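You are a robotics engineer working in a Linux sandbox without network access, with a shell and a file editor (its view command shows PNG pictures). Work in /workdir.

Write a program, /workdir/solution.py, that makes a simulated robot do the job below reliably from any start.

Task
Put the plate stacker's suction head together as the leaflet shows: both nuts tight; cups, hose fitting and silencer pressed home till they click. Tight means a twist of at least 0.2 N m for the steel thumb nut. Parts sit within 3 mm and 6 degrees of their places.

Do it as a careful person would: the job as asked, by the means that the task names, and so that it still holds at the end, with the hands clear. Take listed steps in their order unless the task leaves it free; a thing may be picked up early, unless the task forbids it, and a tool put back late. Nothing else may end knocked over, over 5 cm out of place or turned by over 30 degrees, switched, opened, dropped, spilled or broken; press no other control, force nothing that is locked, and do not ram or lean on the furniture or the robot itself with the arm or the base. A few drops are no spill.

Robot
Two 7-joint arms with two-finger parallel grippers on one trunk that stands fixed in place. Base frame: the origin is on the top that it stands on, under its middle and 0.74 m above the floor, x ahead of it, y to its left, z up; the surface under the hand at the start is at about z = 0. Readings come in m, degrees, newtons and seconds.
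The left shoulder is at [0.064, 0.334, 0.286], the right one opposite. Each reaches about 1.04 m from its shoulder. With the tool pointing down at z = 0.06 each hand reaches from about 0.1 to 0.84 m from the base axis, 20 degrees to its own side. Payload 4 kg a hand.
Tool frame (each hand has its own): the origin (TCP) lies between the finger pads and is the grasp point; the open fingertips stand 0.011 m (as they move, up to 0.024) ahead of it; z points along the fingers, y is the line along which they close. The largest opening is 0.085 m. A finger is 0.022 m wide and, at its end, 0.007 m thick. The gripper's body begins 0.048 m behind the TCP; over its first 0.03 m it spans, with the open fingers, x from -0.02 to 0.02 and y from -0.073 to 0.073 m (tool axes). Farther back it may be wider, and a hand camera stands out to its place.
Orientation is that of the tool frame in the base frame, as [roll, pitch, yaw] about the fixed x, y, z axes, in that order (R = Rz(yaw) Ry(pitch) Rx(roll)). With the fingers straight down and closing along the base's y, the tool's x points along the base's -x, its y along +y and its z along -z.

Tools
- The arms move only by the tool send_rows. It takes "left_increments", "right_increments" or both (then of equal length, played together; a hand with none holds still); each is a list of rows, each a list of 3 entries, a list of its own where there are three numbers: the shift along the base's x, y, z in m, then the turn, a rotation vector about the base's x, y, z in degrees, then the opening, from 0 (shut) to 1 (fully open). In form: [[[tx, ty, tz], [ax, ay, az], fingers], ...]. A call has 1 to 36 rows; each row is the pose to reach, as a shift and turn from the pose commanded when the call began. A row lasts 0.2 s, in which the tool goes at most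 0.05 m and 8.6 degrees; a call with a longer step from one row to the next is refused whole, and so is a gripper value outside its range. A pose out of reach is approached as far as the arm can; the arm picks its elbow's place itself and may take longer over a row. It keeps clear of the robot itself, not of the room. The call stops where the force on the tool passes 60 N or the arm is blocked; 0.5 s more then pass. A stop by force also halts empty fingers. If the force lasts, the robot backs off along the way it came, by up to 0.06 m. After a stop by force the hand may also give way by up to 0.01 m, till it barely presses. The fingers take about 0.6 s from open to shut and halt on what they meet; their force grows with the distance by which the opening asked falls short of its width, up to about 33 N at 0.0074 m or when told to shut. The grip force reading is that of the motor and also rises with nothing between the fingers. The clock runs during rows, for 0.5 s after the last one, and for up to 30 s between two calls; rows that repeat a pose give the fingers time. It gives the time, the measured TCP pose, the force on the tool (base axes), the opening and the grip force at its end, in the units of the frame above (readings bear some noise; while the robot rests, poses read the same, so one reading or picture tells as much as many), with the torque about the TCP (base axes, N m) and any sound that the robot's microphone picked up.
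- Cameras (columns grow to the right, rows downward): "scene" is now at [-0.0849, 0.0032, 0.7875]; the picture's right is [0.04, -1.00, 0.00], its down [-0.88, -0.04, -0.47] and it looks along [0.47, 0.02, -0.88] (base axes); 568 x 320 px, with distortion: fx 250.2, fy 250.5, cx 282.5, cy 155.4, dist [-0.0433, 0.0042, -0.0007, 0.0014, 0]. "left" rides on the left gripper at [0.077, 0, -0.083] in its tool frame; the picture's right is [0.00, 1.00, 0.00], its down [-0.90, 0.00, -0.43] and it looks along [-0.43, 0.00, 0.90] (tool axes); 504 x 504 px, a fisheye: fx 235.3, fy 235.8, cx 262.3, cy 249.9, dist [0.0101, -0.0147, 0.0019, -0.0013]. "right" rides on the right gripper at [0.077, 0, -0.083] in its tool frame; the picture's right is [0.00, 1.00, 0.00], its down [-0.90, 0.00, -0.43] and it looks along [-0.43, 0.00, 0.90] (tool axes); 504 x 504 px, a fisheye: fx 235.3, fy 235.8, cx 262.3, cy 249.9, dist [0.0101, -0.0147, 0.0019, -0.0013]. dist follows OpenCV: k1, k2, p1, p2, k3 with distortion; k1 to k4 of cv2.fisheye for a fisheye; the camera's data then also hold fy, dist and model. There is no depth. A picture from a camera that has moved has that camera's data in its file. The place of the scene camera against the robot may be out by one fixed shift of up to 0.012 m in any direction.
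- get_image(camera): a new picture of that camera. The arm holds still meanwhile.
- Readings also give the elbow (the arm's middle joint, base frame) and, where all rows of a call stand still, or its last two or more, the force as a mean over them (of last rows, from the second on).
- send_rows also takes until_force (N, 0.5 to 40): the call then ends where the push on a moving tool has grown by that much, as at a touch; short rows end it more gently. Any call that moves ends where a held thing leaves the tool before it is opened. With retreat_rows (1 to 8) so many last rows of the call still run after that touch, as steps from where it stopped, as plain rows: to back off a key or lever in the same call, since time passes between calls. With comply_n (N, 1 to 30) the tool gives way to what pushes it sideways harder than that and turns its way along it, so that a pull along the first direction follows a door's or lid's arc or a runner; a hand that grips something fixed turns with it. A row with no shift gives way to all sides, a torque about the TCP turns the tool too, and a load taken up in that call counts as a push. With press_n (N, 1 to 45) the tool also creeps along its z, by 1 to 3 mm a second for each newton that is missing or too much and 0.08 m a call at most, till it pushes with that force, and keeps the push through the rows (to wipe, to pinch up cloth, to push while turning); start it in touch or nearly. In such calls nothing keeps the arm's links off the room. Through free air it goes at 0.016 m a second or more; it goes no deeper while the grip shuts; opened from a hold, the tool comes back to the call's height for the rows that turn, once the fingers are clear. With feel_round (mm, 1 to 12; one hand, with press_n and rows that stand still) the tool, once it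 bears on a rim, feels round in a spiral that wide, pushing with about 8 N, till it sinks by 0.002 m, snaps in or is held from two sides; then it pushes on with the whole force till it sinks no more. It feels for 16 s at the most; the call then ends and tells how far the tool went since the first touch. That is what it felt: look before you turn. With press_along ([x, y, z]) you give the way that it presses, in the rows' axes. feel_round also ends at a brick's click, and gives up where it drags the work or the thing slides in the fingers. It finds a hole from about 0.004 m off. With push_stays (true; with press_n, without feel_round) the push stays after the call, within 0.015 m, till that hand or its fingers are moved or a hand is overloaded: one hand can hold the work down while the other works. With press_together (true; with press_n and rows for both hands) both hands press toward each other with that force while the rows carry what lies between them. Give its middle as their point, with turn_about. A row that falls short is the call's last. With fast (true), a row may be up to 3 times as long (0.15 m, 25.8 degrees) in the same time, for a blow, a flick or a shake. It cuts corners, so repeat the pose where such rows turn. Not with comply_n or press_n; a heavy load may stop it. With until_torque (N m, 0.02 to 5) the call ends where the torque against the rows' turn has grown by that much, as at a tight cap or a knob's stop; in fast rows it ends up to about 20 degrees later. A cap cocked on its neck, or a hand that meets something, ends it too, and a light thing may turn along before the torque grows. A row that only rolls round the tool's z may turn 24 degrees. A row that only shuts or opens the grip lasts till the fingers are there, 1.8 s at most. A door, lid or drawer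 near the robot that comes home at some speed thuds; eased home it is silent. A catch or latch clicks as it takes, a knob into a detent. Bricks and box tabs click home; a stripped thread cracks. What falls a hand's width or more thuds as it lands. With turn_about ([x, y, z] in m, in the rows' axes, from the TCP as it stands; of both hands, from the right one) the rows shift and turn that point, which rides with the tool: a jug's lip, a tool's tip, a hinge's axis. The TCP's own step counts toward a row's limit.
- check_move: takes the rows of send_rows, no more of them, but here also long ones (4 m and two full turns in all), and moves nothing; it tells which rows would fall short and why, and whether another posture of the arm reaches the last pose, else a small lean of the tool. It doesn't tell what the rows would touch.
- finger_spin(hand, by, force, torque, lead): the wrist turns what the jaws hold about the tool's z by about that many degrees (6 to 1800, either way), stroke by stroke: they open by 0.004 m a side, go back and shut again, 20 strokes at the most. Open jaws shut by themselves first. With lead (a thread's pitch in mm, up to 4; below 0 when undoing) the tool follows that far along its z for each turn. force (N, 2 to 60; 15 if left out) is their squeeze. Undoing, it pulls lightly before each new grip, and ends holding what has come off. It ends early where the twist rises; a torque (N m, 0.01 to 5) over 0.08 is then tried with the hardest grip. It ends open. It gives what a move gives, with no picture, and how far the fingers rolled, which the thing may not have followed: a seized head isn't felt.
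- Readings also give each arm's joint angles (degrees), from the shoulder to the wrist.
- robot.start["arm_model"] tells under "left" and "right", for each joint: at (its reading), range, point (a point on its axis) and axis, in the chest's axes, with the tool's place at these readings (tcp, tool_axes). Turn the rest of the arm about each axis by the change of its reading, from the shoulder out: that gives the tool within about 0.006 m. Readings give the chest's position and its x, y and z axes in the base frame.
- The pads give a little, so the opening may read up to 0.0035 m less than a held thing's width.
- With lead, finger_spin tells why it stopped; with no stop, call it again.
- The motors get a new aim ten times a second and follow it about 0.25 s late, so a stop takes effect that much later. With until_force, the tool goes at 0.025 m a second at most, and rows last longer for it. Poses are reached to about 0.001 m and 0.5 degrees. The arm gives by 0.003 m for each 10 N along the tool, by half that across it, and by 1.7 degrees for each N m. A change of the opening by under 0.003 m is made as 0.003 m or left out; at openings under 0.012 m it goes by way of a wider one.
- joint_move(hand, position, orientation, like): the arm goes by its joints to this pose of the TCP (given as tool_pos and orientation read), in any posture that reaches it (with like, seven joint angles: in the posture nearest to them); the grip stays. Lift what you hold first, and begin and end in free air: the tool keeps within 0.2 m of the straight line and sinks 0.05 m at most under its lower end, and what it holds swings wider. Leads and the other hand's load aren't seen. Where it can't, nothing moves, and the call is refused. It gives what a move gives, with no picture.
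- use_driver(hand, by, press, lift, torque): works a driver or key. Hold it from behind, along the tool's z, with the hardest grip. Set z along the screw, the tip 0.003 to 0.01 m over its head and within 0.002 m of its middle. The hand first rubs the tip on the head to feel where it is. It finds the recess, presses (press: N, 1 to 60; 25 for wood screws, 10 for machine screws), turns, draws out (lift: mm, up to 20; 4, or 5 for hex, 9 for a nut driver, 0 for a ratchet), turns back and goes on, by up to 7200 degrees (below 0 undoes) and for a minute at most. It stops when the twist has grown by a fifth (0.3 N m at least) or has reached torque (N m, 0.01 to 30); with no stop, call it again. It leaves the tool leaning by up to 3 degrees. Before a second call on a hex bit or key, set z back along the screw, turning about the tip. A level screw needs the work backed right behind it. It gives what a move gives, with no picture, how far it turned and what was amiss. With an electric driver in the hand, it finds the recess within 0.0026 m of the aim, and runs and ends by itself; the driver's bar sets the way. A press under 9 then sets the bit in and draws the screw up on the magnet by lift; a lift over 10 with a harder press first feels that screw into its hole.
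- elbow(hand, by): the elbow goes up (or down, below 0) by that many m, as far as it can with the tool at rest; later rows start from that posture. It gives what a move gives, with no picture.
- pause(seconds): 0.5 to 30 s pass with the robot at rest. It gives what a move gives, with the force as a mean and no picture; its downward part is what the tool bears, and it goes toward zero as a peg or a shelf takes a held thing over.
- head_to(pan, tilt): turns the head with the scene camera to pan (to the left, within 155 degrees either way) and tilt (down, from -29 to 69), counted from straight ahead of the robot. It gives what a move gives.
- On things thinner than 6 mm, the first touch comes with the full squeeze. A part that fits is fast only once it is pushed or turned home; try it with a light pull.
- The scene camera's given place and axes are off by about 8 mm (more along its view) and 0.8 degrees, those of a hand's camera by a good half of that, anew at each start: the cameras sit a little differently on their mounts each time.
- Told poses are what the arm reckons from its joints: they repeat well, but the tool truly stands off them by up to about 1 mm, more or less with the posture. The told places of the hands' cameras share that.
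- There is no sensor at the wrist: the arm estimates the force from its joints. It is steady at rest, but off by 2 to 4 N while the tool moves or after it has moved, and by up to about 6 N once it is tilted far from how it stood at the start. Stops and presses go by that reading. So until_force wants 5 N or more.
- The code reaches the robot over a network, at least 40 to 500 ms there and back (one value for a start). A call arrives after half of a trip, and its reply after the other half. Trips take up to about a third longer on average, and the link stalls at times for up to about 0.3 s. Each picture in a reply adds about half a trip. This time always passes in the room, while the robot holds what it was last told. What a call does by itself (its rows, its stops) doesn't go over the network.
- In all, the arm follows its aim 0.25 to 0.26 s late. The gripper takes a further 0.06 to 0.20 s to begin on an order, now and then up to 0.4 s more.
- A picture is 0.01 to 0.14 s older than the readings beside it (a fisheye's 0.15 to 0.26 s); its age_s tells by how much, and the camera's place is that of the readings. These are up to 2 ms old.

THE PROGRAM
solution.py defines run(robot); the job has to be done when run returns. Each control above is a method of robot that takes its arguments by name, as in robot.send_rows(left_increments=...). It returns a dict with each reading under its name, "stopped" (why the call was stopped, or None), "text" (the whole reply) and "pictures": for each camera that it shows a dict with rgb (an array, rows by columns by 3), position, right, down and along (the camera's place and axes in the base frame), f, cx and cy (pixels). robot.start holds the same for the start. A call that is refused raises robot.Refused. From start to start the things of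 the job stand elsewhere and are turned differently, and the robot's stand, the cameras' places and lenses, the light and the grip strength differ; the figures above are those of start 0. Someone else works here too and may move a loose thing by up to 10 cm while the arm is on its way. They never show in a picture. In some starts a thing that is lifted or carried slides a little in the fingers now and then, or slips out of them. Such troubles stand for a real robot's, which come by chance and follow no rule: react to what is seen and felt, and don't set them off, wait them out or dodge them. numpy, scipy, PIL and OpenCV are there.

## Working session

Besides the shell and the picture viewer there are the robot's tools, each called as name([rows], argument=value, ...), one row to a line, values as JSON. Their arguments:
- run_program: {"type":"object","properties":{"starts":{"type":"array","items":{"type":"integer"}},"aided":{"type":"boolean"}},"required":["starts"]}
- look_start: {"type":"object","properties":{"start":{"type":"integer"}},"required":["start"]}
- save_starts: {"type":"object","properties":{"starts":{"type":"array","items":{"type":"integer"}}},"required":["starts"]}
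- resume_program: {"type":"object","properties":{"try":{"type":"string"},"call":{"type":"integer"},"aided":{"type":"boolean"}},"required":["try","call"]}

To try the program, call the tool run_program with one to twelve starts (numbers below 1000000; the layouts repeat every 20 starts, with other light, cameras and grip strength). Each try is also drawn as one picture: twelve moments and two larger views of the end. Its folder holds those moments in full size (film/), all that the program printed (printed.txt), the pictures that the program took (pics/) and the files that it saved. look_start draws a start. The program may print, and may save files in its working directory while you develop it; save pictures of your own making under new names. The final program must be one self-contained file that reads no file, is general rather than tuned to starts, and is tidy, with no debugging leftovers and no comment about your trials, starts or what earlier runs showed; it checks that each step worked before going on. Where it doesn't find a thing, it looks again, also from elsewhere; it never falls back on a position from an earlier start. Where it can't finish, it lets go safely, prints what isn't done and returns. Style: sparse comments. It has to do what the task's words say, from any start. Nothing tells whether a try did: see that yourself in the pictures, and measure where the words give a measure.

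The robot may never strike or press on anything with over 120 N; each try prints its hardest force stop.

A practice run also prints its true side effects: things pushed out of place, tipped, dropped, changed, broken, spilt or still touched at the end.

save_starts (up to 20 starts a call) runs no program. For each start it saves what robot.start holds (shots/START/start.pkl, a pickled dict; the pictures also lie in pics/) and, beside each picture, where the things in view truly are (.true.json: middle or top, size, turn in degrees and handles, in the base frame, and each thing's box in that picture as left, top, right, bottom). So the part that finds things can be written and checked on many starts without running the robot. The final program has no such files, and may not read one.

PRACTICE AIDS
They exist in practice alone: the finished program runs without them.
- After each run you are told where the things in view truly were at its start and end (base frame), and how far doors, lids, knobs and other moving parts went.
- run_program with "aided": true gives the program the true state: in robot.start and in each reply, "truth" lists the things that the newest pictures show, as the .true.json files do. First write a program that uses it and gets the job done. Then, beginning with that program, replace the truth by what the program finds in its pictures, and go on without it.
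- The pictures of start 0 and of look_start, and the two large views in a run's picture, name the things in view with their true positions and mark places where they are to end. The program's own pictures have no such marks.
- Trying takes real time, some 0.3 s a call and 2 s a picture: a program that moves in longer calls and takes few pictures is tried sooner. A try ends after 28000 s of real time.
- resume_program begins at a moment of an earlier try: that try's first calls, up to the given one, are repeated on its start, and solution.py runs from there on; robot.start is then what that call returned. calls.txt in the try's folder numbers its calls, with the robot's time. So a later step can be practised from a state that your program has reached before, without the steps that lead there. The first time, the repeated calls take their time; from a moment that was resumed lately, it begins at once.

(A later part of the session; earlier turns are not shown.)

```bash
cd /workdir; cat src/f_arm.py src/e1_station.py src/d_camera.py; cat dev/drop_main.py dev/log_main.py dev/kp.py dev/brief.py
```

```text
# ---------------------------------------------------------------- one arm

class Arm:
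    """Poses are in the frame of the measured station; bias leads from the arm's own readings to it.

    held is the part in the hand, with its pose in the tool's frame.
    """

    def __init__(self, robot, side):
        self.robot, self.side = robot, side
        self.chain = Chain(robot.start['arm_model'][side], np.array(robot.start['chest position']))
        self.outward = np.sign(self.chain.foot[1]) * self.chain.signs[0]
        self.bias = np.zeros(3)
        self.read(robot.start)
        self.aim, self.grip = self.told, 1.0
        self.mount = Pose(CAMERA_AT, (self.told.inv() * camera_pose(robot.start['pictures'][side])).R)
        self.held, self.parked, self.snapped = None, False, False

    def read(self, reply):
        def of(name):
            return reply[f'{self.side}_{name}']
        self.reply = reply
        self.told = Pose(of('tool_pos'), Rotation.from_euler('xyz', of('orientation'), degrees=True).as_matrix())
        self.q = np.radians(of('joint angles'))
        self.width, self.force = of('grip_width'), np.array(of('wrist_force'))

    @property
    def pose(self):
        return self.told.shifted(self.bias)

    @property
    def goal(self):
        return self.aim.shifted(self.bias)

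    def call(self, control, aim, **arguments):
        try:
            reply = getattr(self.robot, control)(**arguments)
        except self.robot.Refused as refusal:
            raise Refusal(f'{control} was refused: {refusal}') from None
        self.read(reply)
        self.parked = False
        self.snapped |= 'snap' in str(reply.get('heard'))
        astray = aim is None or reply['stopped'] or any('out of reach' in key for key in reply)
        self.aim = self.told if astray else aim
        if self.held and (self.width < 0.004 or 'left the tool' in str(reply['stopped'])):
            self.held = None
            raise Trouble('it slipped out of the fingers')
        return reply

    def rows(self, goal, step):
        shift, twist = goal.p - self.goal.p, np.degrees(rotvec(goal.R @ self.aim.R.T))
        n = int(np.clip(np.ceil(max(np.linalg.norm(shift) / step, np.linalg.norm(twist) / 6)), 1, 30))
        return [[(shift * k / n).tolist(), (twist * k / n).tolist(), self.grip] for k in range(1, n + 1)]

    def line(self, goal, step=0.025, hold=0, **options):
        rows = self.rows(goal, step)
        aim = None if 'press_n' in options else goal.shifted(-self.bias)
        return self.call('send_rows', aim, **{f'{self.side}_increments': rows + rows[-1:] * hold}, **options)

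    def descend(self, goal, force=8, step=0.003):
        """Goes on till it bears on something; returns how far above the goal that was."""
        self.line(goal, step, until_force=force)
        return self.pose.p[2] - goal.p[2]

    def press(self, force):
        return self.line(self.goal, hold=4, press_n=force, press_along=[0, 0, -1])

    def rise(self, height):
        return self.line(self.goal.shifted(height * EZ), 0.012)

    def set_width(self, width):
        self.grip = float(np.clip(width / 0.085, 0, 1))
        return self.line(self.goal)

    def swing(self, q):
        pose = self.chain.pose(q)
        orientation = Rotation.from_matrix(pose.R).as_euler('xyz', degrees=True)
        return self.call('joint_move', pose, hand=self.side, position=pose.p.tolist(), orientation=orientation.tolist(),
                         like=np.degrees(q).tolist())

    def column(self):
        return rod(self.chain.foot * (1, 1, 0), self.chain.foot + 0.175 * EZ, 0.047, pad=0.004)

    def upright(self):
        """The room that the upper arm takes when it is parked."""
        return rod(self.chain.foot + 0.1 * EZ, self.chain.foot + 0.56 * EZ, 0.062)

    def shapes(self):
        points = self.chain.forward(self.q[None])[0][0]
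        return [self.column(), rod(points[1], points[3], 0.058), rod(points[3], points[5], 0.055),
                rod(points[5], self.pose((0, 0, -0.1)), 0.048), block((-40, 100), (-75, 75), (-170, 24)).placed(self.pose)]

    def spheres(self, width=None):
        points, radii = gripper_spheres(self.width if width is None else width)
        extra = self.held.surface(0.012) if self.held else np.zeros((0, 3))
        return np.vstack([points, extra]), np.r_[radii, np.zeros(len(extra))]


# ---------------------------------------------------------------- finding the station

def rough_station(view):
    """Matches the blue plate, the grey bar on it and the table around it in a top view of the scene picture."""
    cell = 0.004
    x, y = np.meshgrid(np.arange(-0.1, 0.8, cell), np.arange(-0.8, 0.8, cell), indexing='ij')
    layers = []
    for z in (0.008, BAR_TOP):
        rgb = sample(view.rgb, view.project(np.stack([x, y, np.full_like(x, z)], -1))) + 8
        layers.append(np.log(rgb[..., 2] / rgb[..., 0]))
    table = np.median(layers[0][(np.abs(x - 0.25) < 0.2) & (np.abs(y) < 0.35)])
    low, high = (layer - table for layer in layers)
    blue, plain, grey = low > 0.8, np.abs(low) < 0.12, (high > 0.15) & (high < 0.7)
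    u, v = np.meshgrid(np.arange(-50, 51) * cell, np.arange(-50, 51) * cell, indexing='ij')
    best, found = 1.6, None
    for yaw in range(-30, 31, 2):
        a, b, _ = np.moveaxis(np.stack([u, v, 0 * u], -1) @ about_z(yaw), -1, 0)
        zones = ((blue, (a > -0.052) & (a < -0.032) & (np.abs(b) < 0.15)),
                 (grey, (np.abs(a) < 0.03) & (np.abs(b) < 0.135)),
                 (plain, ((a > -0.075) & (a < -0.056) & (np.abs(b) < 0.15))
                  | ((np.abs(a + 0.01) < 0.05) & (np.abs(np.abs(b) - 0.165) < 0.012))))
        shares = [cv2.filter2D(mask.astype(np.float32), -1, np.float32(zone / zone.sum())) for mask, zone in zones]
        score = np.where(shares[0] > 0.4, sum(shares), 0)
        i = np.unravel_index(score.argmax(), score.shape)
        if score[i] > best:
            best, found = score[i], Pose((x[i], y[i], 0), about_z(yaw))
    return found


def match_outline(view, pose, outline, shifts, yaws):
    """The pose, among shifted and turned ones, whose outline lies on the strongest edges."""
    points, tangents = outline
    best, found = -1.0, pose
    for yaw in yaws:
        turned = Pose(pose.p, about_z(yaw) @ pose.R)
        world = turned(points)
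        _, normal = view.normals(world, tangents @ turned.R.T)
        uv = view.project(world + shifts[:, None])
        change = np.linalg.norm(sample(view.rgb, uv + 1.5 * normal) - sample(view.rgb, uv - 1.5 * normal), axis=-1)
        score = (np.minimum(change, 50) * view.inside(uv)).mean(1)
        if score.max() > best:
            best, found = score.max(), turned.shifted(shifts[score.argmax()])
    return found


def grid(reach, step, heights=(0.0,)):
    side = np.arange(-reach, reach + step / 2, step)
    return np.array(list(itertools.product(side, side, heights)))


def station_edges(view, pose, outline, shapes=()):
    points, tangents = outline
    seen = view.in_sight(pose(points), [s.placed(pose) for s in FIXTURES] + list(shapes))
    return points[seen], tangents[seen]


def fit_mount(views, mount, station):
    """The camera's pose on the hand and the bar's pose that agree best with all views."""
    outline = bar_outline()
    bar = match_outline(views[0], station, outline, grid(0.045, 0.0018), np.arange(-4, 4.1, 1))
    loose = []
    for view in views:
        rough = match_outline(view, bar, outline, grid(0.015, 0.0015, (-0.006, -0.002, 0.002, 0.006)), (-1, 0, 1))
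        visible = station_edges(view, rough, outline)
        v, _ = fit_edges([view], lambda v, i: (rough.nudged(v), view.cam), lambda v, i: visible, np.zeros(6),
                         [0.01] * 3 + [0.02] * 3, (4, 3, 2))
        loose.append(rough.nudged(v))

    def place(v, i):
        return Pose(bar.p + v[6:9], turn(v[9] * EZ) @ bar.R), views[i].tool.shifted(v[10 + 3 * i:13 + 3 * i]) * mount.nudged(v)

    def disagreement(v):
        corners = np.array([(x, y, BAR_TOP) for x in (-0.03, 0.03) for y in (-0.1, 0.1)])
        gaps = [cam.local(pose(corners)) - view.cam.local(seen(corners))
                for (pose, cam), view, seen in zip((place(v, i) for i in range(len(views))), views, loose)]
        return np.r_[np.ravel(gaps) / 0.0005, (v - prior) / spread]

    spread = np.array([0.006] * 3 + [0.012] * 3 + [0.02, 0.02, 0.0007, 0.1] + [0.0002] * 3 * len(views))
    prior = np.zeros(len(spread))
    prior[8] = -bar.p[2]
    v = least_squares(disagreement, prior, x_scale=spread, loss='soft_l1').x
    visible = [station_edges(view, seen, outline) for view, seen in zip(views, loose)]
    v, share = fit_edges(views, place, lambda v, i: visible[i], v, spread, (2.5, 1.5, 1.5), prior)
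    return mount.nudged(v), place(v, 0)[0], share


# ---------------------------------------------------------------- pictures

def camera_pose(picture):
    u, _, vt = np.linalg.svd(np.column_stack([picture['right'], picture['down'], picture['along']]))
    return Pose(picture['position'], u @ vt)


def sample(image, uv):
    flat = np.asarray(uv, np.float32).reshape(-1, 2)
    grid = np.zeros((len(flat) // 1024 * 1024 + 1024, 2), np.float32)
    grid[:len(flat)] = flat
    values = cv2.remap(image, grid.reshape(-1, 1024, 2), None, cv2.INTER_LINEAR)
    return values.reshape((-1,) + image.shape[2:])[:len(flat)].reshape(np.shape(uv)[:-1] + image.shape[2:])


class View:
    """A picture with the pose of its camera; for a hand's camera also the tool's pose and opening."""

    def __init__(self, picture, cam, tool=None, width=0.0, robot=()):
        self.cam, self.tool, self.width, self.robot = cam, tool, width, list(robot)
        self.rgb = cv2.GaussianBlur(np.asarray(picture['rgb'], np.float32), (0, 0), 0.6)
        self.f = np.array([picture['f'], picture.get('fy', picture['f'])])
        self.centre = np.array([picture['cx'], picture['cy']])
        self.k = np.array(picture.get('dist', np.zeros(5)), float)
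        self.fisheye = picture.get('model') == 'fisheye'

    def bend(self, theta):
        t, k = theta ** 2, self.k
        return 1 + t * (k[0] + t * (k[1] + t * (k[2] + t * k[3])))

    def project(self, points, cam=None):
        q = (cam or self.cam).local(points)
        if self.fisheye:
            r = np.hypot(q[..., :1], q[..., 1:2]) + 1e-12
            theta = np.minimum(np.arctan2(r, q[..., 2:]), 1.5)
            return q[..., :2] / r * theta * self.bend(theta) * self.f + self.centre
        xy = np.clip(q[..., :2] / np.maximum(q[..., 2:], 1e-3), -2, 2)
        r2 = (xy ** 2).sum(-1, keepdims=True)
        return xy * (1 + r2 * (self.k[0] + r2 * self.k[1])) * self.f + self.centre

    def rays(self, uv):
        xy = (np.asarray(uv, float) - self.centre) / self.f
        r = theta = np.linalg.norm(xy, axis=-1, keepdims=True) + 1e-12
        for _ in range(4):
            theta = r / self.bend(theta)
        return np.concatenate([xy / r * np.sin(theta), np.cos(theta)], -1) @ self.cam.R.T

    def inside(self, uv, margin=6):
        size = np.array(self.rgb.shape[1::-1])
        framed = ((uv > margin) & (uv < size - margin)).all(-1)
        return framed & (np.linalg.norm(uv - self.centre, axis=-1) < 250 - margin) if self.fisheye else framed

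    def in_sight(self, points, shapes, slack=0.0015):
        """Which points show in the picture with neither the robot nor one of the shapes before them."""
        away = points - self.cam.p
        far = np.linalg.norm(away, axis=-1)
        seen = self.inside(self.project(points))
        for shape in self.robot + list(shapes):
            seen &= shape.hit(self.cam.p, away / far[..., None]) > far - slack
        return seen

    def normals(self, points, tangents):
        uv = self.project(points)
        along = unit(self.project(points + 1e-4 * tangents) - uv)
        return uv, along[:, ::-1] * (1, -1)

    def steps(self, uv, normal, offsets):
        """Colour change per pixel across a line, at offsets along its normal."""
        along = normal[:, ::-1] * (-1, 1)
        at = uv[:, None] + offsets[:, None] * normal[:, None]
        change = sum(sample(self.rgb, at + 0.6 * normal[:, None] + s * along[:, None])
                     - sample(self.rgb, at - 0.6 * normal[:, None] + s * along[:, None]) for s in (-0.8, 0, 0.8))
        return np.linalg.norm(change, axis=-1) / 3.6

    def edges(self, points, tangents, reach):
        """The picture's edge next to each point of an outline: its pixel, its normal and whether there is one."""
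        uv, normal = self.normals(points, tangents)
        offsets = np.arange(-reach - 0.5, reach + 0.6, 0.25)
        g = self.steps(uv, normal, offsets)
        peak = (g[:, 1:-1] >= g[:, :-2]) & (g[:, 1:-1] > g[:, 2:])
        worth = peak * np.sqrt(g[:, 1:-1]) * np.exp(-0.7 * (offsets[1:-1] / reach) ** 2)
        i, k = np.arange(len(g)), worth.argmax(1) + 1
        a, b, c = g[i, k - 1], g[i, k], g[i, k + 1]
        offset = offsets[k] + 0.125 * np.clip((a - c) / (a - 2 * b + c - 1e-9), -1, 1)
        return uv + offset[:, None] * normal, normal, (worth.max(1) > 0) & (b > 4)


def circle(centre, radius, n):
    a = (np.arange(n) + 0.5) * 2 * np.pi / n
    return np.c_[radius * np.cos(a), radius * np.sin(a), 0 * a] + centre, np.c_[-np.sin(a), np.cos(a), 0 * a]


def stroke(a, b, n):
    a, b = np.array(a, float), np.array(b, float)
    return a + (np.arange(n)[:, None] + 0.5) / n * (b - a), np.tile(unit(b - a), (n, 1))


def rectangle(hx, hy, z, spacing=0.008):
    corners = np.array([(-hx, -hy, z), (hx, -hy, z), (hx, hy, z), (-hx, hy, z)])
    return [stroke(a, b, int(np.linalg.norm(b - a) / spacing)) for a, b in zip(corners, np.roll(corners, -1, 0))]


def joined(curves):
    return np.vstack([c[0] for c in curves]), np.vstack([c[1] for c in curves])


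def bar_outline(bores=True):
    curves = rectangle(0.03175, 0.135, BAR_TOP) + rectangle(0.052, 0.15, 0.0078, 0.012)
    curves += [circle((x, y, BAR_TOP), 0.00525, 16) for x, y in (AIR_IN, EXHAUST)]
    if bores:
        curves += [circle((0, 0, BAR_TOP), 0.0114, 28)] + [circle((x, y, BAR_TOP), 0.00837, 20) for x, y in BORES]
    return joined(curves)


def fit_edges(views, place, outlines, start, spread, reaches=(3, 2, 1.5), prior=None):
    """Fits parameters so that the outlines fall on the pictures' edges.

    place(v, i) gives the outline's pose and the camera's pose for view i, outlines(v, i) its visible points and
    tangents. spread holds the parameters' standard deviations about prior. Returns them and the share that fits.
    """
    v, spread = np.array(start, float), np.array(spread, float)
    prior = v.copy() if prior is None else prior
    share = 0.0
    for reach in reaches:
        matches, total = [], 0
        for i, view in enumerate(views):
            pose, cam = place(v, i)
            points, tangents = outlines(v, i)
            if len(points):
                seen = view.cam * cam.inv() * pose
                uv, normal, found = view.edges(seen(points), tangents @ seen.R.T, reach)
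                matches.append((i, points[found], uv[found], normal[found]))
                total += len(points)
        if sum(len(m[1]) for m in matches) < 8:
            return v, 0.0

        def misses(u):
            gaps = []
            for i, points, uv, normal in matches:
                pose, cam = place(u, i)
                gaps.append(((views[i].project(pose(points), cam) - uv) * normal).sum(1))
            return np.concatenate(gaps)

        scale = max(0.35, reach / 4)
        for _ in range(3):
            r = misses(v)
            J = np.column_stack([(misses(v + 1e-6 * e) - r) / 1e-6 for e in np.eye(len(v))])
            weight = 1 / (1 + (r / scale) ** 2) / 0.7 ** 2
            v = v - np.linalg.solve((J.T * weight) @ J + np.diag(spread ** -2), (J.T * weight) @ r + (v - prior) / spread ** 2)
        share = (np.abs(misses(v)) < 0.8).sum() / total
    return v, share


CAP = 3700
TRIES = 7
_S['tail'] = 2
SALT = 1
_P = {FILTER: .9, BUSH: .3, STEM: .45, PLATE: .25, NUT: .7, CUP: .35, FITTING: .7, SILENCER: .7}
_P_OFF = 0.3
_grip = Job.grip
def _grip2(job, plan, kind):
    _grip(job, plan, kind)
    rng, arm = _S['rng'], plan.arm
    if _S.pop('drop', False):
        u = rng.uniform(-0.3, 1.05)
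        if u > 0:
            if not job.other(arm).parked: job.park(job.other(arm))
            way = [arm.q] + job.waypoints(arm, plan.place.q)
            s = min(u, 1) * (len(way) - 1); i = min(int(s), len(way) - 2)
            try: job.follow(arm, way[i] + (s - i) * (way[i + 1] - way[i]))
            except Trouble:
                if not arm.held: raise
        L('## DROP', kind.name, round(u, 2), mm(arm.pose.p - job.station.p))
        arm.held = None
        arm.set_width(arm.width + 0.012 + 2 * kind.give); arm.set_width(0)
        raise Trouble('it slipped out of the fingers')
Job.grip = _grip2
_lower = Job.lower
def _lower2(job, arm, tool, depth):
    rng = _S['rng']
    if rng.random() < _P_OFF:
        y = unit(tool.R[:, 1] * (1, 1, 0)); a, b = rng.uniform(-3.5, 3.5), rng.uniform(-1, 1)
        L('## OFF', round(a, 1), round(b, 1)); tool = tool.shifted(MM * (a * np.cross(y, EZ) + b * y))
    return _lower(job, arm, tool, depth)
Job.lower = _lower2
_fit3 = Job.fit
def _fit4(job, seat):
    if 'rng' not in _S: _S['rng'] = np.random.default_rng([SALT, int(abs(job.station.p.sum()) * 1e7)])
    _S['drop'] = _S['rng'].random() < _P[seat.kind]
    try: _fit3(job, seat)
    except Trouble as t:
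        L('## FAILED', seat.kind.name); _S.setdefault('lost', []).append(seat.kind.name)
        if seat.kind in (BUSH, PLATE): raise
        job.recover()
Job.fit = _fit4
_search = Job.search
def _search2(job, kind, near):
    _S['looks'] = 0
    try: _search(job, kind, near)
    except StopIteration: pass
    _S['looks'] = None
Job.search = _search2
_look_at = Job.look_at
def _look_at2(job, *a, **k):
    if _S.get('looks') is not None and job.failed:
        _S['looks'] += 1
        if _S['looks'] > 14:
            if not job.loose(SEATS[_S['seat']].kind): _S['gone'] = _S.get('gone', 0) + 1; job.failed += [Pose()]; globals()['_give_up'] = True
            raise StopIteration
    return _look_at(job, *a, **k)
Job.look_at = _look_at2
class _GiveUp(BaseException): pass
_dropped = Job.dropped_in
def _dropped2(job, seat, near):
    if globals().pop('_give_up', False): raise Trouble('DEV: not found')
    return _dropped(job, seat, near)
Job.dropped_in = _dropped2
_run3 = run
def run(robot):
    _run3(robot); _b.print('lost', _S.get('lost'))


NAMES = {'hose fitting': FITTING, 'dust filter': FILTER, 'guide bush': BUSH, 'plunger stem': STEM, 'steel thumb nut': NUT, 'suction cup': CUP, 'keeper plate': PLATE, 'silencer': SILENCER}
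import time as _t, pickle as _p, builtins as _b, traceback as _tb
_log = []
def L(*a): _log.append(' '.join(str(x) for x in a))
def print(*a): L('!!', *a); _short.append(' '.join(str(x) for x in a))
_short = []
def mm(v): return np.round(np.asarray(v) * 1e3, 1).tolist()
_S = dict(n=0, truth=None, pics=0, keep=[])
def _wrap(owner, name, after):
    f = owner[name] if isinstance(owner, dict) else getattr(owner, name)
    def g(*a, **k):
        r = f(*a, **k); after(r, *a, **k); return r
    if isinstance(owner, dict): owner[name] = g
    else: setattr(owner, name, g)
def _call(r, arm, control, aim, **k):
    _S['n'] += 1
    extra = {x: str(r[x])[-150:].split('; the commanded')[0].replace('the force on the tool changed by as much as was asked', 'F') if x != 'stopped' else str(r[x]).split('; the commanded')[0].replace('the force on the tool changed by as much as was asked', 'F')[:200] for x in r if not x.startswith(('stops so', 'stopped ', 'left_', 'right_', 'chest', 'head')) and x not in ('pictures', 'truth', 'text', 't') and 'joints allow' not in x and r[x]}
    opts = {x: v for x, v in k.items() if x not in ('hand', 'position', 'orientation', 'like', 'press_along') and 'increments' not in x}
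    if control != 'joint_move' or extra:
        L(f"  c{_S['n']} t{r['t']:.0f} {arm.side[0]} {control[:9]} {opts or ''} p{mm(arm.pose.p - _S['job'].station.p) if _S['job'].station else ''} F{arm.force.round(0).tolist()} w{arm.width * 1e3:.1f}", extra or '')
_wrap(Arm, 'call', _call)
class _Cap(BaseException): pass
CAP = 3000
_acall = Arm.call
def _acall2(arm, control, aim, **k):
    if arm.reply['t'] > CAP: raise _Cap()
    try: return _acall(arm, control, aim, **k)
    except Refusal as e:
        L('  refused', arm.side, str(e)[:230], np.degrees(arm.q).round().tolist(), np.round(k.get('like', [])).tolist()); raise
Arm.call = _acall2
def _near(kind, p):
    t = [x for x in _S['truth'] or [] if NAMES.get(x['name']) is kind]
    if not t: return ''
    x = min(t, key=lambda x: np.linalg.norm(p - x['centre']))
    return f"truth-belief {mm(x['centre'] - p)} tilt {x['tilt']}"
def _look(v, job, arm):
    L(f"  c{_S['n']} pic {_S['pics']} {arm.side}")
    if arm.held:
        p = Part(arm.held.kind, arm.pose * arm.held.pose); L('   in hand', _near(p.kind, p.middle))
    _S['keep'].append(dict(picture=_S['picture'], truth=_S['truth'], pic=_S['pics'], cam=(v.cam.p, v.cam.R), tool=(v.tool.p, v.tool.R), width=v.width,
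        robot=[(s.pose.p, s.pose.R, s.half, s.round) for s in v.robot], held=arm.held and (arm.held.kind.name, arm.held.pose.p, arm.held.pose.R),
        station=job.station and (job.station.p, job.station.R), seat=_S.get('seat'), mishaps=len(job.failed), n=_S['n'], parts=[(p.kind.name, p.pose.p, p.pose.R, p.fixed) for p in job.parts]))
_wrap(Cell, 'look', _look)
_wrap(globals(), 'measure', lambda r, views, part, *a: L('   measured', part.kind.name, mm(part.middle - _S['job'].station.p), 'tilt', round(angle(part.pose.axis, EZ)), 'share', round(r, 2), 'askew' * bool(part.askew), _near(part.kind, part.middle)))
_wrap(Planner, 'best', lambda r, planner, seat: L('   plan', r and f"{r.arm.side} {r.aim} tilt {angle(r.grasp.tool.axis, -EZ):.0f} short {r.grasp.short * 1e3:.1f} low {r.grasp.low * 1e3:.1f} open {r.pick.opening * 1e3:.0f} cost {r.cost:.1f}" + (f' onward {r.onward:.1f} to {mm(r.place.part.p - planner.cell.station.p)} {r.place.part.axis.round(1)}' if r.aim != 'seat' else '')))
_wrap(globals(), 'bar_offset', lambda r, *a: np.abs(r).max() > 0.001 and L('   bar offset', mm(r)))
def _shows(r, view, part, shapes):
    t = Part(part.kind, part.pose); share = refine([view], t, np.r_[0.0007, 0.0007, 0.002, np.radians([1, 1, 0.3])], shapes, (2.5, 1.5))
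    L('   shows', r, round(share, 2), mm(t.middle - part.middle), _near(part.kind, part.middle))
_wrap(globals(), 'shows_at', _shows)
_wrap(Job, 'lower', lambda r, *a: L('   left', mm(r)))
_wrap(Job, 'survey', lambda r, job: L('station', mm(job.station.p), [mm(a.bias) for a in job.arms], collections.Counter(p.kind.name for p in job.parts)))
_fit = Job.fit
def _fit2(job, seat):
    _S['seat'] = SEATS.index(seat); L('==', seat.kind.name, mm(seat.pose.p), 'cpu', round(_t.process_time())); return _fit(job, seat)
Job.fit = _fit2
_init = Job.__init__
def _init2(job, robot):
    _S['job'] = job; _init(job, robot)
Job.__init__ = _init2
_run = run
def run(robot):
    class Proxy:
        def __getattr__(s, k): return getattr(robot, k)
        def get_image(s, camera):
            r = robot.get_image(camera=camera); _S['n'] += 1; _S['pics'] += 1
            _S['truth'], _S['picture'] = r.get('truth'), r['pictures'][camera]; return r
    t = _t.time()
    try: _run(Proxy())
    except _Cap: print('DEV TIME CAP')
    except Exception: print(_tb.format_exc())
    finally:
        open('log.txt', 'w').write('\n'.join(_log) + '\n')
        for k in _S['keep']: k['picture'] = {a: b for a, b in k['picture'].items()}
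        _p.dump(_S['keep'], open('keep.pkl', 'wb'))
        _b.print('\n'.join(_short[-_S.get('tail', 8):]), '| t', round(max(a.reply['t'] for a in _S['job'].arms)), 'calls', _S['n'], 'real', round(_t.time() - t), 'cpu', round(_t.process_time()))
import sys; sys.path.insert(0,'/workdir/dev')
from fake import *
K={k.name:k for k in (FILTER,BUSH,STEM,NUT,CUP,FITTING,SILENCER,PLATE)}
def keep(run): return {k['pic']:k for k in pickle.load(open(f'/workdir/runs/{run}/keep.pkl','rb'))}
def view_of(k):
    w=View(k['picture'],Pose(*k['cam']),Pose(*k['tool']),k['width'],[Shape(Pose(p,R),h,round=r) for p,R,h,r in k['robot']]); w.raw=k['picture']['rgb']; w.truth=k['truth']; return w
def job_of(run,k):
    c=Job(Fake(int(run.split('start')[1])%20)); c.set_station(Pose(*k['station'])); c.leaflet=leaflet_shapes(c.station*Pose((0.22,0,0)))
    for n,p,R,f in k['parts']:
        c.parts.append(Part(K[n],Pose(p,R))); c.parts[-1].fixed=f
    for a in c.arms:
        a.q=np.radians([85*np.sign(a.chain.foot[1])*a.chain.signs[0],0,0,100,0,80,0]); a.told=a.aim=a.chain.pose(a.q); a.parked=True
    return c
def overlay(w,parts,scale=1,colour=(0,255,0),im=None,shapes=()):
    im=cv2.resize(np.ascontiguousarray(w.raw),None,fx=scale,fy=scale,interpolation=cv2.INTER_CUBIC) if im is None else im
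    for p in parts:
        pts,_=part_edges(w,p.kind,p.pose,shapes)
        for u in w.project(p.pose(pts)): cv2.circle(im,tuple(int(a) for a in (u+.5)*scale),1,colour,-1)
    return im
def cut(im,w,point,scale,half):
    u=((w.project(point)+.5)*scale).astype(int); im=np.pad(im,((half,half),(half,half),(0,0))); return im[u[1]:u[1]+2*half,u[0]:u[0]+2*half][::-1,::-1]
def save(ims,cols):
    from PIL import Image
    ims=list(ims); ims+=[ims[0]*0]*(-len(ims)%cols)
    Image.fromarray(np.vstack([np.hstack(ims[i:i+cols]) for i in range(0,len(ims),cols)])).save('/tmp/m.png')
import sys,re
f=sys.argv[1]; a=sys.argv[2] if len(sys.argv)>2 else 'station'; n=int(sys.argv[3]) if len(sys.argv)>3 else 400
L=open(f'/workdir/runs/{f}/log.txt').read().split('\n'); i=next(k for k,l in enumerate(L) if re.search(a,l)); out=[]; last=''
for l in L[i:]:
    if re.match(r'  c\d+ t\d+ . send_rows  p.* w[\d.]+ $',l) or ' pic ' in l: continue
    if "'until_force': 10" in l and 'stopped' not in l: continue
    if l.startswith('   plan') and l[:32]==last: continue
    if l.startswith('   plan'): last=l[:32]
    if l.startswith('=='): last=''
    l=l.replace('truth-belief','T').replace('send_rows ','').replace("'stopped': ",'').replace(' (right hand)','').replace(' (left hand)','').replace('stopped in ','').replace(', ',' ').replace('.0 ',' ').replace('.0]',']').replace("'",'')
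    out.append(l[:170].strip())
print('\n'.join(out[:n]))
```

```bash
cd /workdir; mkdir -p dev/src_021; cp src/*.py dev/src_021/; for s in 0 1 2 4 5 7 9 10 11 13 15 18; do echo "=== $s"; grep '##\|!!\|refused' runs/021_start$s/log.txt | cut -c1-110 | sed 's/it slipped out of the fingers/slip/' | awk '{printf "%s | ", $0} END {print ""}' | sed 's/!! [a-z ]*: slip | //g' | cut -c1-1500; done
```

```text
=== 0
## DROP dust filter -0.18 [116.9, -18.1, 101.5] | ## OFF 1.2 -0.9 | ## DROP guide bush 0.18 [22.2, 410.6, 108.5] | ## DROP guide bush 0.73 [-138.1, 166.2, 243.3] | !! guide bush: the fingers did not close on it | !! guide bush: the fingers did not close on it | !! guide bush: the fingers did not close on it | !! guide bush: it is not where it was seen | !! guide bush: the fingers did not close on it | !! guide bush: the fingers did not close on it | ## FAILED guide bush | !! Stopped: the guide bush could not be fitted. | !! Not done: guide bush, plunger stem, plunger stem, plunger stem, plunger stem, keeper plate, thumb nut, thum | 
=== 1
## DROP dust filter 0.02 [180.0, -244.3, 102.6] | ## OFF 2.8 -0.7 | ## DROP guide bush 0.85 [28.5, 41.4, 128.1] | ## OFF 0.8 -0.4 | ## DROP guide bush 0.23 [-141.5, 195.1, 103.4] | ## DROP guide bush 0.81 [32.9, 79.5, 154.1] | ## DROP plunger stem 0.57 [16.8, 35.3, 194.9] | ## DROP plunger stem 0.77 [36.0, 85.5, 209.7] | ## DROP plunger stem -0.14 [5.1, 300.5, 117.1] | !! plunger stem: it is not where it was seen | !! plunger stem: it is not where it was seen | !! plunger stem: it is not where it was seen | !! plunger stem: it is not where it was seen | !! plunger stem: it is not where it was seen | !! plunger stem: it is not where it was seen | !! plunger stem: it is not where it was seen | ## FAILED plunger stem | ## OFF 2.0 0.8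 | ## DROP thumb nut 0.86 [73.2, 38.6, 158.9] | ## DROP thumb nut -0.08 [-14.1, -426.8, 79.1] | ## OFF -0.6 -0.8 | ## DROP suction cup 0.7 [24.1, -107.1, 149.0] | ## DROP suction cup -0.22 [-99.2, -149.7, 77.5] | ## OFF 1.6 0.9 | ## DROP suction cup 1.01 [-148.6, 234.8, 81.6] | !! suction cup: it is not in its seat | !! suction cup: it is not in its seat | !! suction cup: it is not in its seat | !! suction cup: it is not in its seat | !! suction cup: it is not in its seat | ## FAILED suction cup | ## DROP hose fitting 0.17 [-87.5, -0.5, 97.4] | ## DROP silencer 0.25 [65.1, 31.8, 189.3] |   refused right joint_move was refused: it found no way there; nothing moved [-35.0, 63.0, -30.0, 78.0, 10.0,  | !! The suction head is assembled. | 
=== 2
## DROP dust filter 0.07 [-111.7, -251.1, 114.6] | ## DROP plunger stem 0.98 [16.5, 36.6, 152.8] | ## DROP plunger stem 0.43 [38.5, 81.4, 188.2] | ## OFF -0.2 -0.2 | ## OFF -0.6 -0.9 | ## DROP keeper plate 0.61 [64.0, 71.0, 189.6] | !! keeper plate: the fingertips did not meet its top | !! keeper plate: the fingertips did not meet its top | !! keeper plate: the fingertips did not meet its top | !! keeper plate: the fingertips did not meet its top | ## FAILED keeper plate | !! Stopped: the keeper plate could not be fitted. | !! Not done: keeper plate, thumb nut, thumb nut, suction cup, suction cup, suction cup, suction cup, hose fitt | 
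=== 4
## DROP dust filter 0.83 [35.3, -62.8, 140.7] | !! dust filter: none was found that can be taken | ## FAILED dust filter | ## DROP guide bush 0.23 [-45.1, 137.8, 107.3] | ## OFF 0.5 0.9 | ## OFF -2.8 0.0 | ## OFF 2.0 -0.9 | ## OFF 0.4 0.7 | !! thumb nut: it is not where it was seen | !! thumb nut: it is not where it was seen | ## DROP thumb nut 0.44 [169.0, -182.6, 111.2] | ## OFF -1.9 0.7 | !! thumb nut: it is upside down and finds no thread | !! thumb nut: the fingers did not close on it | !! thumb nut: the fingers did not close on it | ## FAILED thumb nut | ## DROP suction cup 0.67 [-4.2, -136.2, 166.7] | ## DROP suction cup -0.11 [76.2, -269.6, 77.5] | ## DROP hose fitting 0.24 [90.8, 33.0, 112.9] |   refused left joint_move was refused: it found no way there; nothing moved [55.0, 61.0, -30.0, 65.0, 4.0, 115 | !! The suction head is assembled. | 
=== 5
## OFF 0.3 -0.2 | ## DROP guide bush 0.49 [16.8, 35.3, 180.5] | ## DROP guide bush 0.21 [-43.1, 48.8, 135.9] | ## DROP guide bush 0.42 [98.9, 115.8, 164.7] | ## OFF 1.5 0.1 | ## OFF 0.2 -0.2 | ## OFF -1.9 0.1 | ## OFF -2.1 -0.2 | ## DROP thumb nut 0.54 [0.3, 78.3, 189.9] | ## OFF -1.3 -0.8 | ## OFF 1.2 -0.4 |   refused left joint_move was refused: it found no way there; nothing moved [55.0, 61.0, -31.0, 65.0, 5.0, 115 | ## DROP silencer 0.74 [124.9, -212.3, 118.7] | !! The suction head is assembled. | 
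=== 7
## DROP dust filter 0.37 [135.1, 72.8, 137.1] | ## OFF -0.8 0.9 | ## OFF -2.7 1.0 | ## DROP guide bush 0.96 [-17.2, -20.0, 137.6] | ## OFF 2.1 0.3 | ## DROP plunger stem -0.13 [6.7, 344.3, 116.2] | !! plunger stem: it is not where it was seen | !! plunger stem: it is not where it was seen | !! plunger stem: it is not where it was seen | !! plunger stem: it is not where it was seen | !! plunger stem: none was found that can be taken | ## FAILED plunger stem | !! thumb nut: it is not where it was seen | ## DROP thumb nut -0.01 [-185.2, 76.7, 78.7] |   refused left joint_move was refused: it found no way there; nothing moved [71.0, 71.0, -2.0, 30.0, -27.0, 68 | ## DROP suction cup 0.82 [130.8, 115.0, 145.6] | ## OFF -2.6 0.5 |   refused left joint_move was refused: it found no way there; nothing moved [76.0, 67.0, 1.0, 14.0, -22.0, 76. | ## OFF 2.1 -0.4 | ## OFF 2.3 -0.2 | !! suction cup: it is not in its seat | !! suction cup: it is not in its seat | !! suction cup: it is not in its seat | !! suction cup: it is not in its seat | ## OFF 3.5 -0.1 | !! suction cup: it is not in its seat | !! suction cup: it is not in its seat | ## FAILED suction cup | ## DROP hose fitting 0.38 [116.1, -70.2, 156.1] |   refused right joint_move was refused: it found no way there; nothing moved [45.0, 51.0, 28.0, 112.0, 12.0, 6 | ## OFF 0.6 0.9 | !! The suction head is assembled. | 
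=== 9
## DROP dust filter 0.67 [75.2, -106.7, 125.8] |   refused right joint_move was refused: it found no way there; nothing moved [43.0, 32.0, 5.0, 109.0, 78.0, -2 | ## OFF -2.4 -0.3 | ## OFF -0.4 -0.1 | ## OFF -0.4 -0.2 | ## OFF 0.6 -0.6 | ## DROP thumb nut 0.02 [117.9, -146.9, 84.6] | ## OFF -0.4 1.0 | ## DROP suction cup 0.62 [158.6, 70.6, 127.2] | ## OFF 2.1 0.5 | ## DROP hose fitting 0.21 [-102.8, -14.8, 77.1] |   refused left joint_move was refused: it found no way there; nothing moved [22.0, 49.0, -32.0, 103.0, -15.0,  | ## DROP silencer 0.34 [61.4, -355.6, 79.4] |   refused right joint_move was refused: it found no way there; nothing moved [-65.0, 61.0, -3.0, 84.0, -35.0,  | !! The suction head is assembled. | 
=== 10
## DROP dust filter 0.44 [118.6, -57.7, 117.2] | ## OFF -0.2 0.6 | ## DROP plunger stem -0.17 [3.2, 216.6, 117.3] | ## DROP plunger stem 1.03 [17.5, -35.5, 151.9] | ## DROP plunger stem 0.27 [14.7, 188.8, 184.5] | !! plunger stem: it is not where it was seen | !! plunger stem: it is not where it was seen | !! plunger stem: it is not where it was seen | !! plunger stem: it is not where it was seen | !! plunger stem: none was found that can be taken | ## FAILED plunger stem | !! plunger stem: it is not where it was seen | !! plunger stem: none was found that can be taken | ## FAILED plunger stem | !! keeper plate: none was found that can be taken | ## FAILED keeper plate | !! Stopped: DEV: not found. | !! Not done: keeper plate, thumb nut, thumb nut, suction cup, suction cup, suction cup, suction cup, hose fitt | 
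=== 11
## DROP dust filter 0.6 [-53.9, -109.8, 125.4] | !! dust filter: the fingers did not close on it | ## DROP guide bush 0.98 [17.6, -35.7, 132.9] | ## OFF 2.9 0.2 | !! plunger stem: it is not in its seat | ## OFF -0.8 -0.5 | ## OFF 2.5 1.0 | ## DROP keeper plate 0.95 [0.8, -0.2, 156.0] | ## OFF 1.2 0.4 | ## DROP thumb nut 0.9 [28.4, -95.5, 137.8] | ## DROP suction cup 0.66 [17.2, -51.8, 155.9] | ## DROP suction cup 0.46 [2.0, -162.6, 143.7] | ## OFF 2.0 -0.5 | ## DROP suction cup 1.02 [-17.0, 36.2, 166.5] | ## DROP suction cup 0.05 [-36.0, -333.0, 112.7] | ## OFF 2.4 0.3 | ## DROP hose fitting 0.8 [15.6, 127.8, 162.3] | ## DROP silencer -0.02 [61.8, -298.8, 73.0] | !! The suction head is assembled. | 
=== 13
## DROP dust filter 0.37 [109.8, -293.5, 112.8] | !! dust filter: it is not where it was seen | ## DROP guide bush 0.38 [85.2, -14.3, 111.4] | ## DROP plunger stem 0.32 [26.5, 99.5, 168.1] | ## DROP plunger stem 0.78 [49.2, 45.1, 144.4] | !! plunger stem: it is not where it was seen | ## OFF 1.2 0.1 | !! plunger stem: it is not where it was seen | !! plunger stem: it is not where it was seen | !! plunger stem: it is not where it was seen | !! plunger stem: it is not where it was seen | !! plunger stem: none was found that can be taken | ## FAILED plunger stem | ## DROP keeper plate 0.13 [87.9, 200.0, 131.0] | !! keeper plate: there is no way to take it | ## OFF -0.5 -0.2 | ## DROP thumb nut 0.48 [-112.2, 10.7, 191.4] | ## DROP thumb nut 0.48 [49.9, -138.9, 115.2] | ## OFF -2.2 -0.4 | ## DROP suction cup 0.49 [17.3, 31.8, 216.1] | ## OFF -2.3 -0.7 | !! suction cup: it is not in its seat | !! suction cup: it is not in its seat | !! suction cup: it is not in its seat | !! suction cup: it is not in its seat | !! suction cup: it is not in its seat | ## OFF 2.9 0.6 |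 !! suction cup: it is not in its seat | ## FAILED suction cup | ## DROP hose fitting 0.31 [137.1, -131.9, 161.5] |   refused right joint_move was refused: it found no way there; nothing moved [15.0, 15.0, 1.0, 106.0, 87.0, -2 |   refused right joint_move was refused: it found no way there; nothing moved [18.0, 12.0, 1.0, 104.0, 77.0, -1 |   refused right joint_move was refused: it found no way there; nothing moved [54.
=== 15
## DROP dust filter 0.27 [109.8, -96.0, 110.4] | ## OFF -2.9 -0.6 | ## OFF 3.1 0.0 | ## DROP guide bush 0.27 [81.6, 151.1, 164.8] | ## OFF -2.6 -0.3 | ## DROP plunger stem 0.69 [17.3, -36.8, 182.0] | ## DROP plunger stem 0.23 [10.4, 186.6, 172.0] | ## DROP plunger stem -0.26 [11.6, 185.6, 110.9] | ## OFF 2.2 0.1 | ## DROP thumb nut -0.13 [-156.9, -150.7, 78.2] | ## DROP thumb nut 0.08 [145.5, -276.7, 85.3] | ## OFF -1.5 0.3 | ## OFF 2.5 -1.0 | ## OFF -1.1 0.1 | ## DROP suction cup -0.23 [-37.3, -293.4, 101.5] | ## OFF -2.3 0.4 | ## DROP silencer 0.77 [79.3, -113.3, 127.2] | ## OFF 2.4 -0.8 | !! The suction head is assembled. | 
=== 18
## OFF -1.9 -0.1 | ## DROP guide bush 0.08 [-125.7, -47.1, 106.8] | ## OFF -2.5 0.8 | ## DROP plunger stem 0.03 [8.3, 215.6, 118.5] |   refused left joint_move was refused: it found no way there; nothing moved [77.0, 65.0, 2.0, 69.0, 36.0, 91.0 | ## OFF 2.2 -0.4 | ## DROP plunger stem 0.65 [3.8, 77.4, 184.9] | !! plunger stem: it is not where it was seen | ## OFF 1.5 -0.4 | ## DROP plunger stem 0.61 [10.2, -13.7, 194.5] | !! plunger stem: the fingers met something on the way down | !! plunger stem: the fingers met something on the way down | !! plunger stem: the fingers met something on the way down | !! plunger stem: the fingers did not close on it | ## FAILED plunger stem | ## DROP thumb nut 0.71 [-0.0, 78.4, 187.3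] | ## OFF 0.9 0.5 | !! thumb nut: it did not go in | ## OFF 2.6 0.6 | !! thumb nut: it did not go in | !! DEV TIME CAP | 
```

```bash
cd /workdir; python dev/brief.py 021_start0 'DROP guide bush 0.73' 60; ls runs/021_start0 runs/021_start0/pics | head -20
```

```text
## DROP guide bush 0.73 [-138.1 166.2 243.3]
c174 t386 r  p[-138.2 166.5 243.4] F[0 -2 2] w32.5 {heard: thud}
!! guide bush: it slipped out of the fingers
measured guide bush [-112.7 354.7 16] tilt 180 share 0.85  T [0.2 0.5 -0] tilt 180
plan left stage tilt 120 short 0 low 11 open 30 cost 4.4 onward 3.1 to [-158 111.3 19.7] [ 0.5  0.8 -0.3]
measured guide bush [-112.5 355 15.9] tilt 180 share 0.84  T [0 0.3 0.1] tilt 180
measured guide bush [-111.9 355.6 15.4] tilt 180 share 0.84  T [-0.5 -0.4 0.6] tilt 180
!! guide bush: the fingers did not close on it
measured guide bush [-111.8 355.3 16] tilt 180 share 0.82  T [0.4 -0.1 0] tilt 180
plan right stage tilt 120 short 0 low 11 open 30 cost 4.4 onward 3.6 to [-158 137.8 19.7] [ 0.5 -0.8 -0.3]
measured guide bush [-112.1 354.7 15.6] tilt 180 share 0.86  T [0.7 0.5 0.4] tilt 180
plan left stage tilt 120 short 0 low 11 open 30 cost 4.3 onward 3.4 to [-158 111.3 19.7] [ 0.5  0.8 -0.3]
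measured guide bush [-112.3 355.1 15.3] tilt 180 share 0.86  T [0.9 0.1 0.7] tilt 180
c225 t582 l  p[-117.2 336.4 23] F[2 -0 0] w0 {row 1: the held thing left the tool}
!! guide bush: the fingers did not close on it
measured guide bush [-103 375.1 16] tilt 180 share 0.89  T [-0.4 0.1 0] tilt 180
measured guide bush [-103 375.6 15.7] tilt 180 share 0.89  T [-0.4 -0.4 0.3] tilt 180
!! guide bush: the fingers did not close on it
measured guide bush [-103 375.5 16.1] tilt 180 share 0.85  T [-0.4 -0.3 -0.1] tilt 180
plan right stage tilt 120 short 0 low 5 open 30 cost 5.7 onward 3.6 to [-158 137.8 19.7] [ 0.5 -0.8 -0.3]
measured guide bush [-104.2 374.7 15.5] tilt 180 share 0.83  T [0.7 0.5 0.5] tilt 180
plan left stage tilt 135 short 0 low 4 open 30 cost 4.6 onward 3.7 to [-158 111.3 19.7] [ 0.5  0.8 -0.3]
!! guide bush: it is not where it was seen
measured guide bush [-156 296.5 15.8] tilt 180 share 0.83  T [0.6 0.7 0.2] tilt 180
plan left stage tilt 120 short 0 low 11 open 30 cost 4 onward 3.4 to [-158 137.8 19.7] [ 0.5 -0.8 -0.3]
measured guide bush [-155.9 296.5 15.7] tilt 180 share 0.85  T [0.4 0.7 0.3] tilt 180
!! guide bush: the fingers did not close on it
measured guide bush [-155.7 297.5 15.9] tilt 180 share 0.88  T [0.3 -0.3 0.1] tilt 180
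measured guide bush [-156.3 297.4 15.6] tilt 180 share 0.86  T [0.9 -0.2 0.4] tilt 180
!! guide bush: the fingers did not close on it
## FAILED guide bush
!! Stopped: the guide bush could not be fitted.
!! Not done: guide bush plunger stem plunger stem plunger stem plunger stem keeper plate thumb nut thumb nut suction cup suction cup suction cup suction cup hose fitting

runs/021_start0:
calls.txt
film
film.png
keep.pkl
log.txt
pics
printed.txt
solution.py

runs/021_start0/pics:
000_left.json
000_left.png
000_right.json
000_right.png
000_scene.json
000_scene.png
008_scene.json
008_scene.png
014_left.json
```

```bash
cd /workdir; grep -n 'DROP guide bush 0.73' runs/021_start0/log.txt; awk '/DROP guide bush 0.73/{f=1} f' runs/021_start0/log.txt | grep -v ' pic ' | sed -n 1,60p | cut -c1-170
```

```text
159:## DROP guide bush 0.73 [-138.1, 166.2, 243.3]
## DROP guide bush 0.73 [-138.1, 166.2, 243.3]
  c174 t386 r send_rows  p[-138.2, 166.5, 243.4] F[0.0, -2.0, 2.0] w32.5 {'heard': 'thud'}
  c175 t387 r send_rows  p[-138.1, 166.5, 243.5] F[-0.0, -2.0, 2.0] w0.0 
!! guide bush: it slipped out of the fingers
  c176 t389 r send_rows  p[-137.6, 166.4, 283.7] F[-0.0, -2.0, 2.0] w0.0 
  c178 t395 r send_rows  p[-69.3, 204.8, 157.7] F[0.0, -1.0, 2.0] w85.1 
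   measured guide bush [-112.7, 354.7, 16.0] tilt 180 share 0.85  truth-belief [0.2, 0.5, -0.0] tilt 180
   plan left stage tilt 120 short 0.0 low 11.0 open 30 cost 4.4 onward 3.1 to [-158.0, 111.3, 19.7] [ 0.5  0.8 -0.3]
  c182 t407 l send_rows  p[-200.9, 778.0, 342.1] F[2.0, 1.0, -0.0] w29.7 
   measured guide bush [-112.5, 355.0, 15.9] tilt 180 share 0.84  truth-belief [0.0, 0.3, 0.1] tilt 180
   plan left stage tilt 120 short 0.0 low 7.0 open 30 cost 4.2 onward 3.4 to [-158.0, 137.8, 19.7] [ 0.5 -0.8 -0.3]
   measured guide bush [-111.9, 355.6, 15.4] tilt 180 share 0.84  truth-belief [-0.5, -0.4, 0.6] tilt 180
   plan left stage tilt 120 short 0.0 low 7.0 open 30 cost 4.0 onward 3.5 to [-158.0, 137.8, 19.7] [ 0.5 -0.8 -0.3]
  c194 t469 l send_rows  p[-102.2, 372.6, 56.9] F[2.0, 1.0, 1.0] w29.7 
  c195 t472 l send_rows {'until_force': 10} p[-102.0, 372.2, 26.6] F[2.0, 1.0, -0.0] w29.7 
  c196 t473 l send_rows  p[-102.0, 372.2, 26.8] F[2.0, 1.0, -0.0] w29.7 
  c197 t475 l send_rows  p[-102.0, 372.2, 26.8] F[2.0, 1.0, 0.0] w19.9 
  c198 t476 l send_rows  p[-102.0, 372.2, 26.7] F[2.0, 1.0, 0.0] w29.7 
!! guide bush: the fingers did not close on it
  c199 t478 l send_rows  p[-102.4, 372.7, 67.0] F[2.0, -0.0, -1.0] w29.7 
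  c201 t483 l send_rows  p[-32.7, 408.6, 150.6] F[2.0, -0.0, -0.0] w85.1 
   measured guide bush [-111.8, 355.3, 16.0] tilt 180 share 0.82  truth-belief [0.4, -0.1, 0.0] tilt 180
   plan right stage tilt 120 short 0.0 low 11.0 open 30 cost 4.4 onward 3.6 to [-158.0, 137.8, 19.7] [ 0.5 -0.8 -0.3]
  c205 t507 r send_rows  p[-200.9, -498.7, 342.3] F[-0.0, -2.0, 1.0] w29.7 
   measured guide bush [-112.1, 354.7, 15.6] tilt 180 share 0.86  truth-belief [0.7, 0.5, 0.4] tilt 180
   plan left stage tilt 120 short 0.0 low 11.0 open 30 cost 4.3 onward 3.4 to [-158.0, 111.3, 19.7] [ 0.5  0.8 -0.3]
  c213 t538 l send_rows  p[-200.9, 777.7, 342.2] F[-0.0, -1.0, -1.0] w29.7 
   measured guide bush [-112.3, 355.1, 15.3] tilt 180 share 0.86  truth-belief [0.9, 0.1, 0.7] tilt 180
   plan left stage tilt 120 short 0.0 low 11.0 open 30 cost 4.2 onward 3.4 to [-158.0, 137.8, 19.7] [ 0.5 -0.8 -0.3]
  c222 t576 l send_rows  p[-117.1, 337.1, 53.0] F[-0.0, -2.0, -1.0] w29.7 
  c223 t579 l send_rows {'until_force': 10} p[-117.4, 336.4, 22.9] F[3.0, -0.0, 0.0] w29.7 
  c224 t580 l send_rows  p[-117.2, 336.4, 23.1] F[3.0, -0.0, 0.0] w29.7 
  c225 t582 l send_rows  p[-117.2, 336.4, 23.0] F[2.0, -0.0, 0.0] w0.0 {'stopped': 'stopped in row 1 (left hand): the held thing left the tool'}
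  c226 t583 l send_rows  p[-117.3, 336.5, 23.0] F[2.0, -0.0, 0.0] w30.1 
!! guide bush: the fingers did not close on it
  c227 t585 l send_rows  p[-117.8, 336.3, 62.5] F[1.0, -1.0, 0.0] w30.1 
  c230 t592 l send_rows  p[-48.6, 372.5, 150.5] F[2.0, 0.0, 1.0] w85.1 
   measured guide bush [-103.0, 375.1, 16.0] tilt 180 share 0.89  truth-belief [-0.4, 0.1, 0.0] tilt 180
   plan left stage tilt 120 short 0.0 low 11.0 open 30 cost 5.2 onward 3.4 to [-158.0, 137.8, 19.7] [ 0.5 -0.8 -0.3]
  c234 t607 l send_rows  p[-17.2, 418.8, 94.2] F[2.0, -0.0, 1.0] w30.4 
   measured guide bush [-103.0, 375.6, 15.7] tilt 180 share 0.89  truth-belief [-0.4, -0.4, 0.3] tilt 180
   plan left stage tilt 120 short 0.0 low 11.0 open 30 cost 5.2 onward 3.5 to [-158.0, 137.8, 19.7] [ 0.5 -0.8 -0.3]
  c238 t624 l send_rows  p[-89.7, 389.3, 52.9] F[2.0, -0.0, -2.0] w30.4 
  c239 t626 l send_rows {'until_force': 10} p[-89.5, 389.4, 22.9] F[4.0, 1.0, -0.0] w30.4 
  c240 t628 l send_rows  p[-89.4, 389.4, 23.1] F[4.0, 1.0, -0.0] w30.4 
  c241 t629 l send_rows  p[-89.4, 389.4, 23.1] F[4.0, 1.0, 0.0] w20.3 
  c242 t630 l send_rows  p[-89.4, 389.4, 23.1] F[4.0, 1.0, 0.0] w30.4 
!! guide bush: the fingers did not close on it
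  c243 t632 l send_rows  p[-89.4, 389.6, 63.9] F[1.0, 0.0, 0.0] w30.4 
  c245 t637 l send_rows  p[-20.4, 425.2, 150.1] F[1.0, -2.0, 1.0] w85.1 
   measured guide bush [-103.0, 375.5, 16.1] tilt 180 share 0.85  truth-belief [-0.4, -0.3, -0.1] tilt 180
   plan right stage tilt 120 short 0.0 low 5.0 open 30 cost 5.7 onward 3.6 to [-158.0, 137.8, 19.7] [ 0.5 -0.8 -0.3]
   measured guide bush [-104.2, 374.7, 15.5] tilt 180 share 0.83  truth-belief [0.7, 0.5, 0.5] tilt 180
   plan left stage tilt 135 short 0.0 low 4.0 open 30 cost 4.6 onward 3.7 to [-158.0, 111.3, 19.7] [ 0.5  0.8 -0.3]
  c256 t690 l send_rows  p[-201.1, 777.9, 341.9] F[0.0, -3.0, 2.0] w29.7 
!! guide bush: it is not where it was seen
  c262 t712 l send_rows  p[-92.2, 378.2, 127.0] F[2.0, -1.0, -3.0] w29.7 
  c264 t716 l send_rows  p[-23.1, 414.1, 150.7] F[1.0, -1.0, 0.0] w85.1 
   measured guide bush [-156.0, 296.5, 15.8] tilt 180 share 0.83  truth-belief [0.6, 0.7, 0.2] tilt 180
   plan left stage tilt 120 short 0.0 low 11.0 open 30 cost 4.0 onward 3.4 to [-158.0, 137.8, 19.7] [ 0.5 -0.8 -0.3]
```

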